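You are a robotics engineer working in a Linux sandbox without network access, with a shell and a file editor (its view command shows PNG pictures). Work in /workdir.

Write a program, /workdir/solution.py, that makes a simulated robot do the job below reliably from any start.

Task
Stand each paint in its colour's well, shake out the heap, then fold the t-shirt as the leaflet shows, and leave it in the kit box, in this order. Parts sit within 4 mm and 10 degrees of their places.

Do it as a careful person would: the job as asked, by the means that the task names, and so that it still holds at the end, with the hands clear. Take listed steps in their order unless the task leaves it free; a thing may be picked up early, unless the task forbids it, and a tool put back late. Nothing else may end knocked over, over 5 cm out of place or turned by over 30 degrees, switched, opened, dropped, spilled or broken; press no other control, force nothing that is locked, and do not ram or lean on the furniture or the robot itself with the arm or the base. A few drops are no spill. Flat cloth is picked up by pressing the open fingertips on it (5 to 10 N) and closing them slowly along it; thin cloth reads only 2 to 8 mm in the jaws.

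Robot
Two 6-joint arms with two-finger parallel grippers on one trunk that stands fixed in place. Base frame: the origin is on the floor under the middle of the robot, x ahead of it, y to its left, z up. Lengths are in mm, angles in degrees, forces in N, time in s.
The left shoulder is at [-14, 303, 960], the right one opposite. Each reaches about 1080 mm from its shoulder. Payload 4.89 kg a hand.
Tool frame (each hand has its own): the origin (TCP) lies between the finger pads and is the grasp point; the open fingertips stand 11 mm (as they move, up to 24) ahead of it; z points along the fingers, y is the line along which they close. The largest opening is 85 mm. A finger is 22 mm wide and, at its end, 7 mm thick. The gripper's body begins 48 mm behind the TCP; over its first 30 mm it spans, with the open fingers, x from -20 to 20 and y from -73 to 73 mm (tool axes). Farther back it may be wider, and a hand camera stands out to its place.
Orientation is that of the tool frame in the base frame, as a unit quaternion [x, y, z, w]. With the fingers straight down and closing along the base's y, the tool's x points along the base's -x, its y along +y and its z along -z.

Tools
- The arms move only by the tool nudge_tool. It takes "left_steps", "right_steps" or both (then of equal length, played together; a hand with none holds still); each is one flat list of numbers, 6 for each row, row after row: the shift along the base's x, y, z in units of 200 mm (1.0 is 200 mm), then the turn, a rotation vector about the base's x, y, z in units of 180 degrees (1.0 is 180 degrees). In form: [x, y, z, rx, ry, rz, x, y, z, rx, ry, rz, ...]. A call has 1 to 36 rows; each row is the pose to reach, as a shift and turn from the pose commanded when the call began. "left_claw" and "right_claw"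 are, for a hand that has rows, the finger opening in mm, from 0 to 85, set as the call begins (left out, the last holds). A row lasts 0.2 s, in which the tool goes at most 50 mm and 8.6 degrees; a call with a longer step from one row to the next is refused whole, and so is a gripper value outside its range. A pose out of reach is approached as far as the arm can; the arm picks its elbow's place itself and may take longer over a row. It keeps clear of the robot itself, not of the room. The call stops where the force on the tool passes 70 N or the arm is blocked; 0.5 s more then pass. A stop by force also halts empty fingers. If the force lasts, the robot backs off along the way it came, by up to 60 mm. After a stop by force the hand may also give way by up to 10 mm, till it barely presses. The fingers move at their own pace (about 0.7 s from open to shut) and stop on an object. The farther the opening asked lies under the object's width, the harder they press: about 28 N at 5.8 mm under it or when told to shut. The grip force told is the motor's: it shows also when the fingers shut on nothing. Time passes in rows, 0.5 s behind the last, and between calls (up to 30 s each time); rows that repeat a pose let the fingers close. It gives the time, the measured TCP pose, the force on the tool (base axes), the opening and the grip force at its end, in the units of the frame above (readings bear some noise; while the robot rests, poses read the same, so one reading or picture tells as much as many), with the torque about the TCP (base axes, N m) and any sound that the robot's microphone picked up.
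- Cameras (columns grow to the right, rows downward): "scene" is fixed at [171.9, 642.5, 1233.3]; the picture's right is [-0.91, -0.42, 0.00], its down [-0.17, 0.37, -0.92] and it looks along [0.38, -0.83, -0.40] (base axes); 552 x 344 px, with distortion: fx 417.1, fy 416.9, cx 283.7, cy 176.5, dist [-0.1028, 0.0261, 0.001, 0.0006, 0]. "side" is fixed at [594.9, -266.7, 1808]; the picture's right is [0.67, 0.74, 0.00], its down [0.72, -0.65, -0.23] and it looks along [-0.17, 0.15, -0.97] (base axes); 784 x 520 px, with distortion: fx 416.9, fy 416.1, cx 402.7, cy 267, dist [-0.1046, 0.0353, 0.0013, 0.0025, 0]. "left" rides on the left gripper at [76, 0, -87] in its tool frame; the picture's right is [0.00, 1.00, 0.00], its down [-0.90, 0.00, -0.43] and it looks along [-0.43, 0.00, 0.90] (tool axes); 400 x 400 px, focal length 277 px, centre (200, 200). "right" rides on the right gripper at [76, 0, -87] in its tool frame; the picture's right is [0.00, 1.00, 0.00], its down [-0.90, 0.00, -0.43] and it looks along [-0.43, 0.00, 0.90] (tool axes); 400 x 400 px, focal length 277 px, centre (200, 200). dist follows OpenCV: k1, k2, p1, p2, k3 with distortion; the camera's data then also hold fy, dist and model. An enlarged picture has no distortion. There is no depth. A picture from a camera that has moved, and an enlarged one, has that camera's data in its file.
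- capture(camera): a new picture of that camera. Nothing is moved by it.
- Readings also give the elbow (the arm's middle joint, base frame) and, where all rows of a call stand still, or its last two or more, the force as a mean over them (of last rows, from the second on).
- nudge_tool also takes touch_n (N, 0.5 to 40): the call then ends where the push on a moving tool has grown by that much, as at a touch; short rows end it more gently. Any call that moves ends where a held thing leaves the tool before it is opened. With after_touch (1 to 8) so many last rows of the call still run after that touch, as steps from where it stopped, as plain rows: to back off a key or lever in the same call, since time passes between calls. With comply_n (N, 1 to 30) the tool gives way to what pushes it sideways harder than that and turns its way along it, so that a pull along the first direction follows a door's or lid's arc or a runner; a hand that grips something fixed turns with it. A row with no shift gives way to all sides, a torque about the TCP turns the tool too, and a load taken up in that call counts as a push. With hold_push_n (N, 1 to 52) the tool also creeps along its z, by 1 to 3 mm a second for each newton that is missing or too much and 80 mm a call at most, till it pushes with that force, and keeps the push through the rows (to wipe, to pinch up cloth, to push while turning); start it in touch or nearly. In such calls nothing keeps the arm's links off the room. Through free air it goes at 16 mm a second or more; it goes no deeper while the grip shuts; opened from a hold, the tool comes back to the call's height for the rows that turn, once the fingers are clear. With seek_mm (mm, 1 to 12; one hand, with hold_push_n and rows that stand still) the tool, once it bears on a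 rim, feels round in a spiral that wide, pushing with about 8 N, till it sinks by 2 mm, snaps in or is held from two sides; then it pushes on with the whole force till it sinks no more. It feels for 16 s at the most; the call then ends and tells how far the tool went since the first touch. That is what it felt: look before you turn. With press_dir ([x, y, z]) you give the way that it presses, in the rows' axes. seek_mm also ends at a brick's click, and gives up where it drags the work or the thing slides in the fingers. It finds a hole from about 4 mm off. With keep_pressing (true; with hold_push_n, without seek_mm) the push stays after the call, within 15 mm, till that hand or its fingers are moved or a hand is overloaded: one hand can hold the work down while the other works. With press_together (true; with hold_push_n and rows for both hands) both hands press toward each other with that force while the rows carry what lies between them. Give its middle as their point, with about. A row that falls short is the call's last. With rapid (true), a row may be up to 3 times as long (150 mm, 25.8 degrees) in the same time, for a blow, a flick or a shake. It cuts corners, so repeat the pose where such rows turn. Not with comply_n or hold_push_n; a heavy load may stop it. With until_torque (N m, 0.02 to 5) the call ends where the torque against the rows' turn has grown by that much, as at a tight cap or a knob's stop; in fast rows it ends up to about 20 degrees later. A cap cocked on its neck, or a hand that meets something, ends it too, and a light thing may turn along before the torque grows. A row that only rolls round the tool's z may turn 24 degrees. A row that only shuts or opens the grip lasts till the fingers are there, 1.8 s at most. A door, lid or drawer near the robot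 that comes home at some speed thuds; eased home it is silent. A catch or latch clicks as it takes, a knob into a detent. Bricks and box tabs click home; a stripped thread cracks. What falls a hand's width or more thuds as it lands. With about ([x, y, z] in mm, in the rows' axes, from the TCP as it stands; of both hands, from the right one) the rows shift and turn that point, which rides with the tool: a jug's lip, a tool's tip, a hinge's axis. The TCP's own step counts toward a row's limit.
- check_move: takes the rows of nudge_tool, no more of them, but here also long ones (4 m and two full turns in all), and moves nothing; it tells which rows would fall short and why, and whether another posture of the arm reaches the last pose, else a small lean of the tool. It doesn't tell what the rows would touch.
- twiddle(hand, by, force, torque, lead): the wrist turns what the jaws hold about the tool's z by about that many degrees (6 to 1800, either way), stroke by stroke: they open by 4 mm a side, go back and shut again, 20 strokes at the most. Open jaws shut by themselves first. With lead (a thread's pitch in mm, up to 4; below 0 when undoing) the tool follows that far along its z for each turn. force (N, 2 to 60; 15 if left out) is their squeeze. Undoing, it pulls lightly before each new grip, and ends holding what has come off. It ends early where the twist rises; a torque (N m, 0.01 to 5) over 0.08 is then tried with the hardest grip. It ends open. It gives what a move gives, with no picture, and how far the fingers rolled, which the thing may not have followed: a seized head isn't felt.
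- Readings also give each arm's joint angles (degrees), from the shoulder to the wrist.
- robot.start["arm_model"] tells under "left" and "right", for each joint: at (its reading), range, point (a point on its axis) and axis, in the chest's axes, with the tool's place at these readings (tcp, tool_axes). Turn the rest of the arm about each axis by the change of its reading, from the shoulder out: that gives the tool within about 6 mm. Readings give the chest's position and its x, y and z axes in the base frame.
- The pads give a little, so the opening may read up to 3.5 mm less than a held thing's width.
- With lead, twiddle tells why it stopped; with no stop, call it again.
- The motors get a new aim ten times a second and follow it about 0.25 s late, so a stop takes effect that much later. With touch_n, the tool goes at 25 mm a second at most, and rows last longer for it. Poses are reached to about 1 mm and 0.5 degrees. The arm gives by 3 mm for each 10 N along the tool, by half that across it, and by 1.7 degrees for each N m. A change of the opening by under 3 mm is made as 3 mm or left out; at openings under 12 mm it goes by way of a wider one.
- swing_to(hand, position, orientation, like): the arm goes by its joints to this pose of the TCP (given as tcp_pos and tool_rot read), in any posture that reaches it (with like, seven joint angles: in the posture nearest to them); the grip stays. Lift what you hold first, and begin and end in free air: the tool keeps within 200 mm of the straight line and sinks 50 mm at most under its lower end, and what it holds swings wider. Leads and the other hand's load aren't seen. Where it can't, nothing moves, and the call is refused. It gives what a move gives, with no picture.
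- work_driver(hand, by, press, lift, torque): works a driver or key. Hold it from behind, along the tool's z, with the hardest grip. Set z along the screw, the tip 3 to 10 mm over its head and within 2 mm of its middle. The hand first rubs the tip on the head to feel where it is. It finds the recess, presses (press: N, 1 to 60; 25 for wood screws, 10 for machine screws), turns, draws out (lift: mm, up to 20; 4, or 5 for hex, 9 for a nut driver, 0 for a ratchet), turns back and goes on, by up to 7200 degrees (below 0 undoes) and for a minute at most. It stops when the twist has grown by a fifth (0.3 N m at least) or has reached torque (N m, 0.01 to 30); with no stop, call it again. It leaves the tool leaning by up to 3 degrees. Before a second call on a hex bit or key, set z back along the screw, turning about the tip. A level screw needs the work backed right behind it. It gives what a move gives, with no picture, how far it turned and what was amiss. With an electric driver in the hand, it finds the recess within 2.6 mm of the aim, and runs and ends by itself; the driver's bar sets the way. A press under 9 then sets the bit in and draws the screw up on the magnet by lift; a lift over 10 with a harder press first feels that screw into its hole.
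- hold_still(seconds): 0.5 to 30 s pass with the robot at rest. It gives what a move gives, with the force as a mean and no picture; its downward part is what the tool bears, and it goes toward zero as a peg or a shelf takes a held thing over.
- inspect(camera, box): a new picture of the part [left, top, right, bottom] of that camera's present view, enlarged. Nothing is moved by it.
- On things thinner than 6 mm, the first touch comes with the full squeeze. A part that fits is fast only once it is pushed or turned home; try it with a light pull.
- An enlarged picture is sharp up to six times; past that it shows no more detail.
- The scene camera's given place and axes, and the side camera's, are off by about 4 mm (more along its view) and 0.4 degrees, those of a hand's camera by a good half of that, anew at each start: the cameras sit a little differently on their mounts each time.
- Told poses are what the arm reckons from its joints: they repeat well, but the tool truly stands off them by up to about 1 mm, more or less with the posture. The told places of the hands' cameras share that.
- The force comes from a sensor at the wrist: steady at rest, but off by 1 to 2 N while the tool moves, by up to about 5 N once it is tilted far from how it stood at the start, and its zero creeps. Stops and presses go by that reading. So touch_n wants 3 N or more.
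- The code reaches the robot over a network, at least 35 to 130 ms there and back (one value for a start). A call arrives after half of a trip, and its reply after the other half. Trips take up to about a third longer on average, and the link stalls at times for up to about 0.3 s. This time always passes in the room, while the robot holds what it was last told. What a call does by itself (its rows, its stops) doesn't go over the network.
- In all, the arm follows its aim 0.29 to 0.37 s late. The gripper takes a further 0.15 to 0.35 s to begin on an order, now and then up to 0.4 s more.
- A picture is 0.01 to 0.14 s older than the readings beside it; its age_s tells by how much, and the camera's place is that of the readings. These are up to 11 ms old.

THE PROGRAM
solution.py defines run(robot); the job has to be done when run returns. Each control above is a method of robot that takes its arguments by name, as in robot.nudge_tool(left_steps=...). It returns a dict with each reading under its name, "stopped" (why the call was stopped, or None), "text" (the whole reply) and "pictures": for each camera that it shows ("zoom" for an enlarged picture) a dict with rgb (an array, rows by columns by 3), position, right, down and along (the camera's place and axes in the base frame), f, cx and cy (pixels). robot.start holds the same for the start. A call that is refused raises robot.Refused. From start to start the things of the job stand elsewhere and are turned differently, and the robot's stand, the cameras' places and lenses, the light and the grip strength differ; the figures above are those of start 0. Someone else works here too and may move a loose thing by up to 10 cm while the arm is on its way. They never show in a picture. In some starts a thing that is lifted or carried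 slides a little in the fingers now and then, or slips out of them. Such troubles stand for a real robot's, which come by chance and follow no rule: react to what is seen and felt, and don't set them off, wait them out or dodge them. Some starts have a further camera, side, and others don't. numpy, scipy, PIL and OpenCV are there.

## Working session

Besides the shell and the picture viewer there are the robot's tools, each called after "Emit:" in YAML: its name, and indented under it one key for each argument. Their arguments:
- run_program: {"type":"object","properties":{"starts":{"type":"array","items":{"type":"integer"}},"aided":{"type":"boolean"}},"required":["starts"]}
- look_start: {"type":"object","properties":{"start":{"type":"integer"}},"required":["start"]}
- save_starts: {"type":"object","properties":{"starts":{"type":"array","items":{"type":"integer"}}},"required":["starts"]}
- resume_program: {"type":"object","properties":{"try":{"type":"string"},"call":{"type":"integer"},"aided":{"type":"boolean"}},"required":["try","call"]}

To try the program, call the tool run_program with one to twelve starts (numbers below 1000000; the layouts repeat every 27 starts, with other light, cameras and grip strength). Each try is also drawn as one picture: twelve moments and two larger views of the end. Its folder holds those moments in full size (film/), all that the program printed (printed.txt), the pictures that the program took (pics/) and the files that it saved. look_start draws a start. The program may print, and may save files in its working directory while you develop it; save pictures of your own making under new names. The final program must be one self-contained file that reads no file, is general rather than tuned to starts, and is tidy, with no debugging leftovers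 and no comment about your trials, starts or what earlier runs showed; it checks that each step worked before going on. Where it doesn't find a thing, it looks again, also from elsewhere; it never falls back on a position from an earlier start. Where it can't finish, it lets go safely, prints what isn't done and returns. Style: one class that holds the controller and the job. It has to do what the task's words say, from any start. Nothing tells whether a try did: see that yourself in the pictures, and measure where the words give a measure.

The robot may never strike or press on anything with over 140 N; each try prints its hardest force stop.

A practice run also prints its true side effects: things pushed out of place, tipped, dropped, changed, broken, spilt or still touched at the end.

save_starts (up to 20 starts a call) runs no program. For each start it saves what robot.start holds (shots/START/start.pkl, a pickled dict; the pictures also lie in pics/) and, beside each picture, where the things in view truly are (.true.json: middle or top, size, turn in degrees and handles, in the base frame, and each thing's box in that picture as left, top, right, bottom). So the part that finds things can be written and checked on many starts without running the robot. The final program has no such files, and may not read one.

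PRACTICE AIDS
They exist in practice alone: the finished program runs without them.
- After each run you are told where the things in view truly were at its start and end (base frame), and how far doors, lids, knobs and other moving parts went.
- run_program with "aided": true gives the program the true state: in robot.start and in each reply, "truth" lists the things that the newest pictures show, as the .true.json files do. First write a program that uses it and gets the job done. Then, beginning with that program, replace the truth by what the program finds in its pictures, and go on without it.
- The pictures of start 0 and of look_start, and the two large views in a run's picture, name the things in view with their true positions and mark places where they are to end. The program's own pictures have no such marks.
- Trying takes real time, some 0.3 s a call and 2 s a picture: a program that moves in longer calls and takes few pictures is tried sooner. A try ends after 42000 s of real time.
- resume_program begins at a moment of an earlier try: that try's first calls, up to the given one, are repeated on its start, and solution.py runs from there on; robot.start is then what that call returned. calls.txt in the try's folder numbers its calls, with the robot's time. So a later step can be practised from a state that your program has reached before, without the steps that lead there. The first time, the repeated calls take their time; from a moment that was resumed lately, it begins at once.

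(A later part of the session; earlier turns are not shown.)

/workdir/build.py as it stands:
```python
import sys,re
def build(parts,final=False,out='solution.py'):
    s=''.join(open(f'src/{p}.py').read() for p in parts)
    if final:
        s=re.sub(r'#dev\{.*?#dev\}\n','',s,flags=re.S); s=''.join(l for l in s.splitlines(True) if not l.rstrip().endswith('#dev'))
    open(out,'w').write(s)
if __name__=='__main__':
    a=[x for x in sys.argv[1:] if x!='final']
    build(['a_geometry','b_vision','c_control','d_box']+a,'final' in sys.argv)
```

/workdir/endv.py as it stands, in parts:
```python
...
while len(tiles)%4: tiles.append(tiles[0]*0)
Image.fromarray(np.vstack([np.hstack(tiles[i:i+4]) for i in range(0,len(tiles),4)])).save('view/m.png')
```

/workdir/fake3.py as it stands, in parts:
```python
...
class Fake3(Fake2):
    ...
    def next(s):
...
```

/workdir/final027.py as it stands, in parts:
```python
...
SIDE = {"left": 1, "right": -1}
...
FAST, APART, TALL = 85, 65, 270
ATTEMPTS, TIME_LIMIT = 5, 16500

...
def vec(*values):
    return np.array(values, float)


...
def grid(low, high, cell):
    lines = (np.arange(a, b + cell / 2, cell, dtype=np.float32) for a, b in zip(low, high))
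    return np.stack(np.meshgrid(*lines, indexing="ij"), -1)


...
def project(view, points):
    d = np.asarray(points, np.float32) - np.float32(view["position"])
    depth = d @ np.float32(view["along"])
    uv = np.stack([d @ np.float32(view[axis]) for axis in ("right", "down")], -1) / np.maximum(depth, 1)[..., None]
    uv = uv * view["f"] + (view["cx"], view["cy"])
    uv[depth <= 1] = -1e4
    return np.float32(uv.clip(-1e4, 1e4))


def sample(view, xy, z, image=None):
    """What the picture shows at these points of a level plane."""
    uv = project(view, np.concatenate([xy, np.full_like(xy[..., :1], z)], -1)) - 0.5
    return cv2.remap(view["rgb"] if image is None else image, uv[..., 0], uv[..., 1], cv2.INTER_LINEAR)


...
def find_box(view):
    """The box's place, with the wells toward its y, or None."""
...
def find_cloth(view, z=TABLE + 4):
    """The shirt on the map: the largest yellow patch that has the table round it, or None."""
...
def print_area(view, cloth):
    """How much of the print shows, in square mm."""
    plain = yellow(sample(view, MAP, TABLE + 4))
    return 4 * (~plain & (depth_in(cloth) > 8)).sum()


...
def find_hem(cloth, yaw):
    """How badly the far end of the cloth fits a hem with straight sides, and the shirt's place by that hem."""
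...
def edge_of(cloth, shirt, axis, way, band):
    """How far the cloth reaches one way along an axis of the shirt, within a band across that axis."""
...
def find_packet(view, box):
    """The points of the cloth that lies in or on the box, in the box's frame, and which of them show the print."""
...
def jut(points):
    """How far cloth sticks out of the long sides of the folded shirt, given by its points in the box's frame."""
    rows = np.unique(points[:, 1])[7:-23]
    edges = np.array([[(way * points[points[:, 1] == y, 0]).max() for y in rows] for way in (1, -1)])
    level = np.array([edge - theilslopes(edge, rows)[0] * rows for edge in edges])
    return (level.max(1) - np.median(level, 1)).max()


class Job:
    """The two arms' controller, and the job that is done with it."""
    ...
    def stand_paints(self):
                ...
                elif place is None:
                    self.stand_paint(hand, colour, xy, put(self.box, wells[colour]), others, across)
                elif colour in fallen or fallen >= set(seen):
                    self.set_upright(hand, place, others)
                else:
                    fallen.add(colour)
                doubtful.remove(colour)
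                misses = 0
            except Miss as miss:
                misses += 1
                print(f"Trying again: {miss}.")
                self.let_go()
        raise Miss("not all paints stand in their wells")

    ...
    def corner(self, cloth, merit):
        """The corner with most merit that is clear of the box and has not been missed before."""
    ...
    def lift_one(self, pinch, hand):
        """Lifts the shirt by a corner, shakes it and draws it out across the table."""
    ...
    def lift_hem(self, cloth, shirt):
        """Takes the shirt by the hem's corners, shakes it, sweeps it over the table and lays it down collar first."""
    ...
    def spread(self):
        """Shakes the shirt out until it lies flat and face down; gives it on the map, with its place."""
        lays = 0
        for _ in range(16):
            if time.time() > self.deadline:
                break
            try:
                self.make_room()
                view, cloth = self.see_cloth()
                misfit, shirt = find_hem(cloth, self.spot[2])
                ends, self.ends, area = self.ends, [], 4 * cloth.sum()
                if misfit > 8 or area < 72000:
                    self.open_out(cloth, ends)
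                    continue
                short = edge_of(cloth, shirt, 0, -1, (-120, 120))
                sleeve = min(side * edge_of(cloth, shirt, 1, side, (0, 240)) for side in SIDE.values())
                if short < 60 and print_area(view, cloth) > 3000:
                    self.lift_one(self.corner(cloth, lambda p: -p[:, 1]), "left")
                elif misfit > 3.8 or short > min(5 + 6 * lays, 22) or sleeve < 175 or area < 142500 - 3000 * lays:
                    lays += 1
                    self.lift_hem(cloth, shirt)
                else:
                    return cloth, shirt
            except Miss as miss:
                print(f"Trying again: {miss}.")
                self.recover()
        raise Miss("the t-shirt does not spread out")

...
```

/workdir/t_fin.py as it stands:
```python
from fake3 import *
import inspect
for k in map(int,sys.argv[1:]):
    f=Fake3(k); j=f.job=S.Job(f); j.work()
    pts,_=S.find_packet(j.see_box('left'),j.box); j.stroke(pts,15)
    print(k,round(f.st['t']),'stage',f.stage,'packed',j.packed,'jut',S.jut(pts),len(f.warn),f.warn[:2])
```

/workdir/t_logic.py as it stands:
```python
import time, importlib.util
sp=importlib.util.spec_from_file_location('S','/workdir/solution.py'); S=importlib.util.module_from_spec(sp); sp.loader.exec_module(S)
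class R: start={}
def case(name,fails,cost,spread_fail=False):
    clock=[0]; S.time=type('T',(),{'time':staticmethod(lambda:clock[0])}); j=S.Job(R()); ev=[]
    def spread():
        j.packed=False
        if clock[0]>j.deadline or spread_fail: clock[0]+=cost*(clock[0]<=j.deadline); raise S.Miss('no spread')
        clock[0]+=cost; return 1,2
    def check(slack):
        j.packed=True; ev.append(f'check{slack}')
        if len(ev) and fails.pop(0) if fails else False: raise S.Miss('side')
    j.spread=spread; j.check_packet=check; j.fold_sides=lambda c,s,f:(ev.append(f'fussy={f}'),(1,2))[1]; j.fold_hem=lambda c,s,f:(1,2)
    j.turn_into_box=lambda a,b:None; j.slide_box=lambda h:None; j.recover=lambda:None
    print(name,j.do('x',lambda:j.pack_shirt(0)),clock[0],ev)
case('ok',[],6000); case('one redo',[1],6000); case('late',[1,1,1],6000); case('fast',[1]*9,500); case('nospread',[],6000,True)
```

```bash
cd /workdir && python endv.py 027 2>&1 | head -14 && cp view/m.png view/e027.png && cat > t_spr.py <<'EOF'
import glob,json,numpy as np,cv2,sys
from PIL import Image
from final027 import *
def load(p):
    v=json.load(open(p[:-4]+'.json')); v['rgb']=np.array(Image.open(p).convert('RGB')); return v
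t=[]
for d in ('610','673'):
    ps=sorted(glob.glob(f'runs/027_start{d}/pics/*left.png')+glob.glob(f'runs/027_start{d}/pics/*right.png'),key=lambda p:int(p.split('/')[-1].split('_')[0]))
    for p in ps:
        n=int(p.split('/')[-1].split('_')[0]); j=json.load(open(p[:-4]+'.json'))
        if n<100: continue
        if d=='673' and n>200 and abs(j['position'][2]-1150)<4:
            v=load(p); box=find_box(v)
            if box is None: continue
            pts,_=find_packet(v,box)
            if len(pts)>3000:
                w,l=sorted(cv2.minAreaRect(pts)[1]); print(n,round(w),round(l),round(jut(pts)))
        if abs(j['position'][2]-1360)>30: continue
        v=load(p); c=find_cloth(v)
        a=sample(v,grid((120,-400),(820,500),5.3),744)[::-1,::-1].copy()
        if c is not None:
            mis,sh=find_hem(c,0); s=f'{n} {4*c.sum()//1000}k m{min(mis,99):.1f}'
            cv2.putText(a,s,(2,14),0,.45,(255,255,255),1)
            if mis<8:
                try: cv2.putText(a,f"s{edge_of(c,sh,0,-1,(-120,120)):.0f} v{min(side * edge_of(c, sh, 1, side, (0, 240)) for side in SIDE.values()):.0f} p{print_area(v,c)}",(2,28),0,.45,(255,255,255),1)
                except Miss: pass
        t.append(a)
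    while len(t)%8: t.append(t[0]*0)
Image.fromarray(np.vstack([np.hstack(t[i:i+8]) for i in range(0,len(t),8)])).save('view/m.png')
EOF
python t_spr.py
```

```text
027_start471 172 222 fill 0.91 print 7508 jut 4 past -23
runs/027_start610 no box
027_start639 178 224 fill 0.89 print 7280 jut 6 past -25
027_start673 173 208 fill 0.92 print 7008 jut 3 past -13
027_start701 180 219 fill 0.90 print 7292 jut 6 past -25
027_start702 182 228 fill 0.89 print 7792 jut 8 past -15
027_start734 176 225 fill 0.90 print 6936 jut 6 past -15
027_start759 176 214 fill 0.92 print 6984 jut 3 past -17
027_start797 188 218 fill 0.89 print 6372 jut 6 past -11
027_start812 178 223 fill 0.88 print 7792 jut 4 past -15
027_start859 189 222 fill 0.86 print 6476 jut 6 past -23
217 184 194 5
224 182 196 5
230 182 196 4
232 182 194 6
241 180 196 4
243 182 194 5
426 175 197 6
433 174 204 3
439 174 204 5
441 174 204 5
449 174 208 4
452 173 208 3
```

View /workdir/view/e027.png

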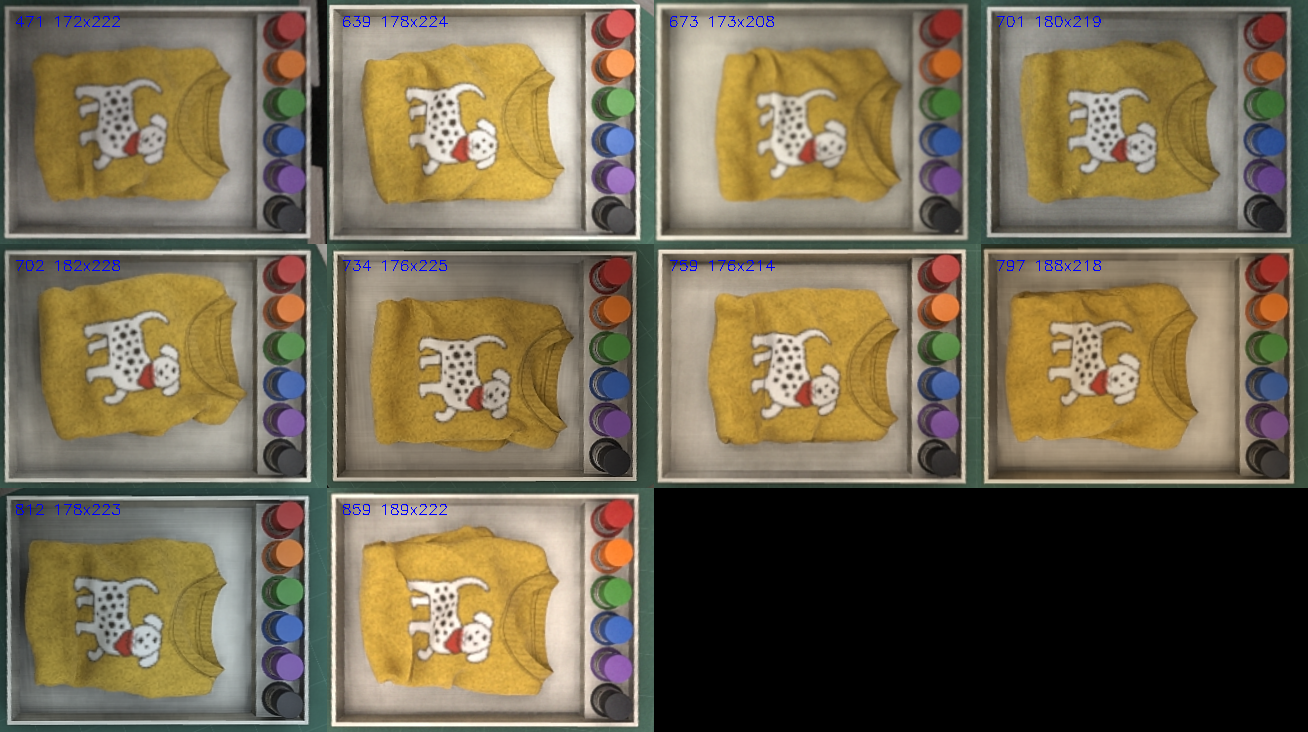

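View /workdir/view/m.png

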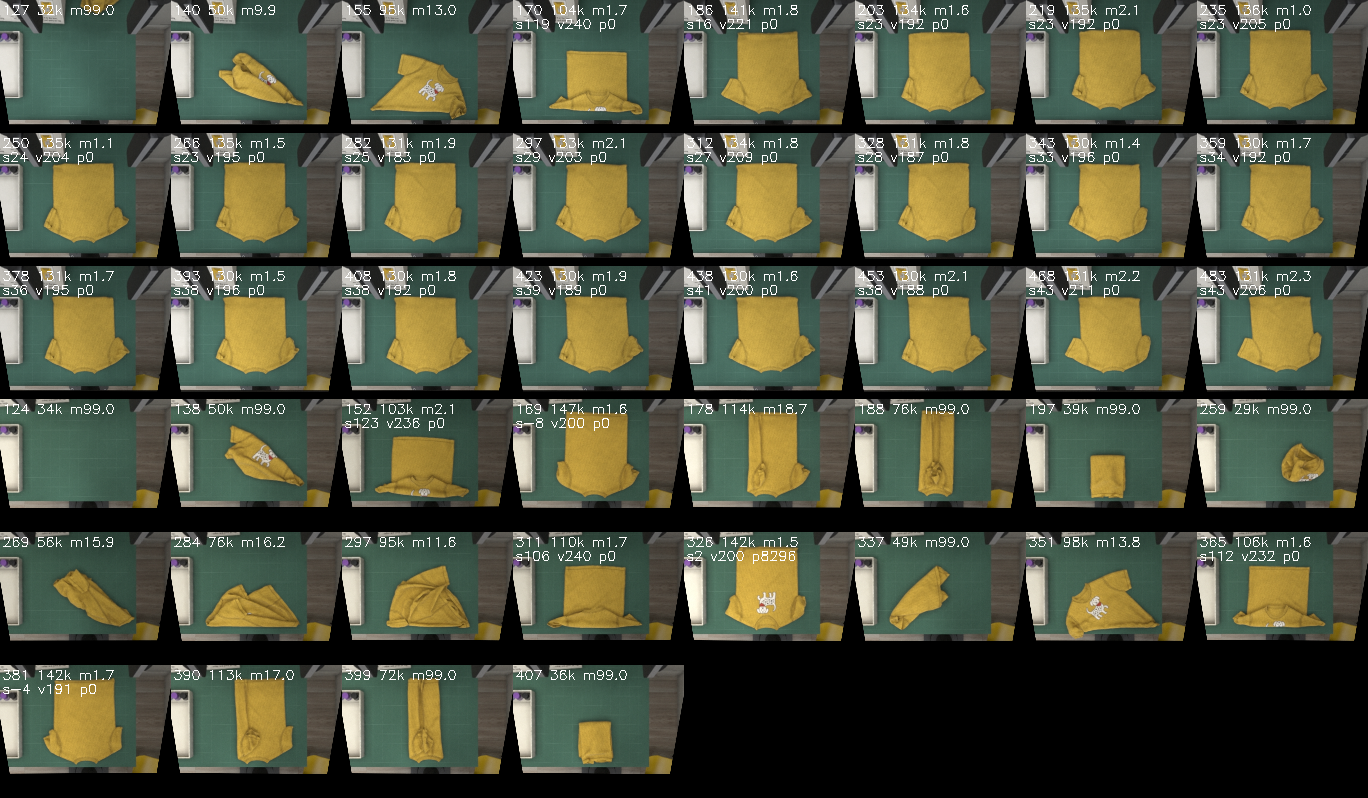

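```bash
cd /workdir && python - <<'EOF'
p='src/e_cloth.py'; s=open(p).read()
a=s.index('                if short < 60 and print_area(view, cloth) > 3000:'); b=s.index('            except Miss as miss:',a)
print(s[a:b])
s=s[:a]+'''                whole = short <= min(5 + 6 * lays, 22) and sleeve >= 175 and area >= 142500 - 3000 * lays
                flat = whole and misfit <= 3.8
                stuck = lays > 3 and not flat
                if short < 60 and (stuck or print_area(view, cloth) > 3000):
                    lays %= 4
                    self.lift_one(self.corner(cloth, lambda p: -p[:, 1]), "left")
                elif flat:
                    return cloth, shirt
                else:
                    lays += 1
                    self.lift_hem(cloth, shirt)
'''+s[b:]
open(p,'w').write(s)
p='src/a_geometry.py'; s=open(p).read(); assert '5, 16500' in s; open(p,'w').write(s.replace('5, 16500','5, 36000'))
EOF
python build.py e_cloth z_run final; awk 'length>120{print FILENAME": "FNR}' solution.py; grep -nE "sabotage|\.seen|self\.log|self\.note|truth|#dev|open\(" solution.py; diff final027.py solution.py
cat > t_replay.py <<'EOF'
import glob,json,sys,numpy as np
from PIL import Image
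import final027 as A, solution as B
def load(p):
    v=json.load(open(p[:-4]+'.json')); v['rgb']=np.array(Image.open(p).convert('RGB')); return v
class R: start={}
for d in sorted(glob.glob('runs/027_*'))[int(sys.argv[1])::2]:
    ps=sorted(glob.glob(d+'/pics/*left.png'),key=lambda p:int(p.split('/')[-1].split('_')[0]))
    ps=[p for p in ps if int(p.split('/')[-1].split('_')[0])>100 and abs(json.load(open(p[:-4]+'.json'))['position'][2]-1360)<30][:16]
    seen=[(v,A.find_cloth(v)) for v in map(load,ps)]; seen=[x for x in seen if x[1] is not None]; out=[]
    for M in (A,B):
        j=M.Job(R()); j.spot=M.vec(260,0,0); j.box=M.vec(480,520,-90); it=iter(seen); ev=[]
        j.make_room=lambda:None; j.see_cloth=lambda:next(it)
        j.open_out=lambda *a:ev.append('o'); j.lift_hem=lambda *a:ev.append('h'); j.lift_one=lambda p,h:ev.append('S')
        try: j.spread(); ev.append('=')
        except (StopIteration,M.Miss): ev.append('.')
        out.append(''.join(ev))
    print(d[-3:],*out,'same' if out[0]==out[1] else 'DIFFERENT')
EOF
(timeout 250 python t_replay.py 0 > /tmp/a.txt 2>&1 & timeout 250 python t_replay.py 1 > /tmp/b.txt 2>&1; wait); cat /tmp/a.txt /tmp/b.txt
```

```text
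                if short < 60 and print_area(view, cloth) > 3000:
                    self.lift_one(self.corner(cloth, lambda p: -p[:, 1]), "left")
                elif misfit > 3.8 or short > min(5 + 6 * lays, 22) or sleeve < 175 or area < 142500 - 3000 * lays:
                    lays += 1
                    self.lift_hem(cloth, shirt)
                else:
                    return cloth, shirt

22c22
< ATTEMPTS, TIME_LIMIT = 5, 16500
---
> ATTEMPTS, TIME_LIMIT = 5, 36000
1218c1218,1222
<                 if short < 60 and print_area(view, cloth) > 3000:
---
>                 whole = short <= min(5 + 6 * lays, 22) and sleeve >= 175 and area >= 142500 - 3000 * lays
>                 flat = whole and misfit <= 3.8
>                 stuck = lays > 3 and not flat
>                 if short < 60 and (stuck or print_area(view, cloth) > 3000):
>                     lays %= 4
1220c1224,1226
<                 elif misfit > 3.8 or short > min(5 + 6 * lays, 22) or sleeve < 175 or area < 142500 - 3000 * lays:
---
>                 elif flat:
>                     return cloth, shirt
>                 else:
1223,1224d1228
<                 else:
<                     return cloth, shirt
471 oooh= oooh= same
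639 ooh= ooh= same
701 oooh= oooh= same
734 ooooooohSooh= ooooooohSooh= same
797 oooh= oooh= same
859 ooh= ooh= same
610 ooohhhhhhhhhhhhh. ooohhhhShhhhShhh. DIFFERENT
673 ooh= ooh= same
702 oooh= oooh= same
759 oooh= oooh= same
812 oohhhh= oohhhh= same
```

```bash
cd /workdir && python t_logic.py | grep -E "^(ok|one|late|fast|nospread)"; (timeout 280 python t_fin.py 16 25 0 > /tmp/a.txt 2>&1 & timeout 280 python t_fin.py 12 2 9 > /tmp/b.txt 2>&1; wait); cat /tmp/a.txt /tmp/b.txt | cut -c1-200; python build.py e_cloth z_run final; python -c "import solution,ast; t=ast.parse(open('solution.py').read()); print([n.name for n in t.body if isinstance(n,ast.ClassDef)], solution.TIME_LIMIT)"; tail -3 solution.py; cp solution.py final028.py
```

```text
ok True 6000 ['fussy=True', 'check0', 'check2']
one redo True 12000 ['fussy=True', 'check0', 'fussy=True', 'check1', 'check3']
late True 24000 ['fussy=True', 'check0', 'fussy=True', 'check1', 'fussy=True', 'check2', 'fussy=False', 'check2', 'check3']
fast False 2500 ['fussy=True', 'check0', 'fussy=True', 'check1', 'fussy=True', 'check2', 'fussy=True', 'check2', 'fussy=False', 'check2']
nospread False 30000 []
16 364 stage 8 packed True jut 0.0 0 []
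25 338 stage 8 packed True jut 0.0 0 []
0 364 stage 8 packed True jut 0.0 0 []
12 356 stage 8 packed True jut 0.0 0 []
2 364 stage 8 packed True jut 0.0 0 []
9 351 stage 8 packed True jut 0.0 0 []
['Miss', 'Job'] 36000

def run(robot):
    Job(robot).work()
```

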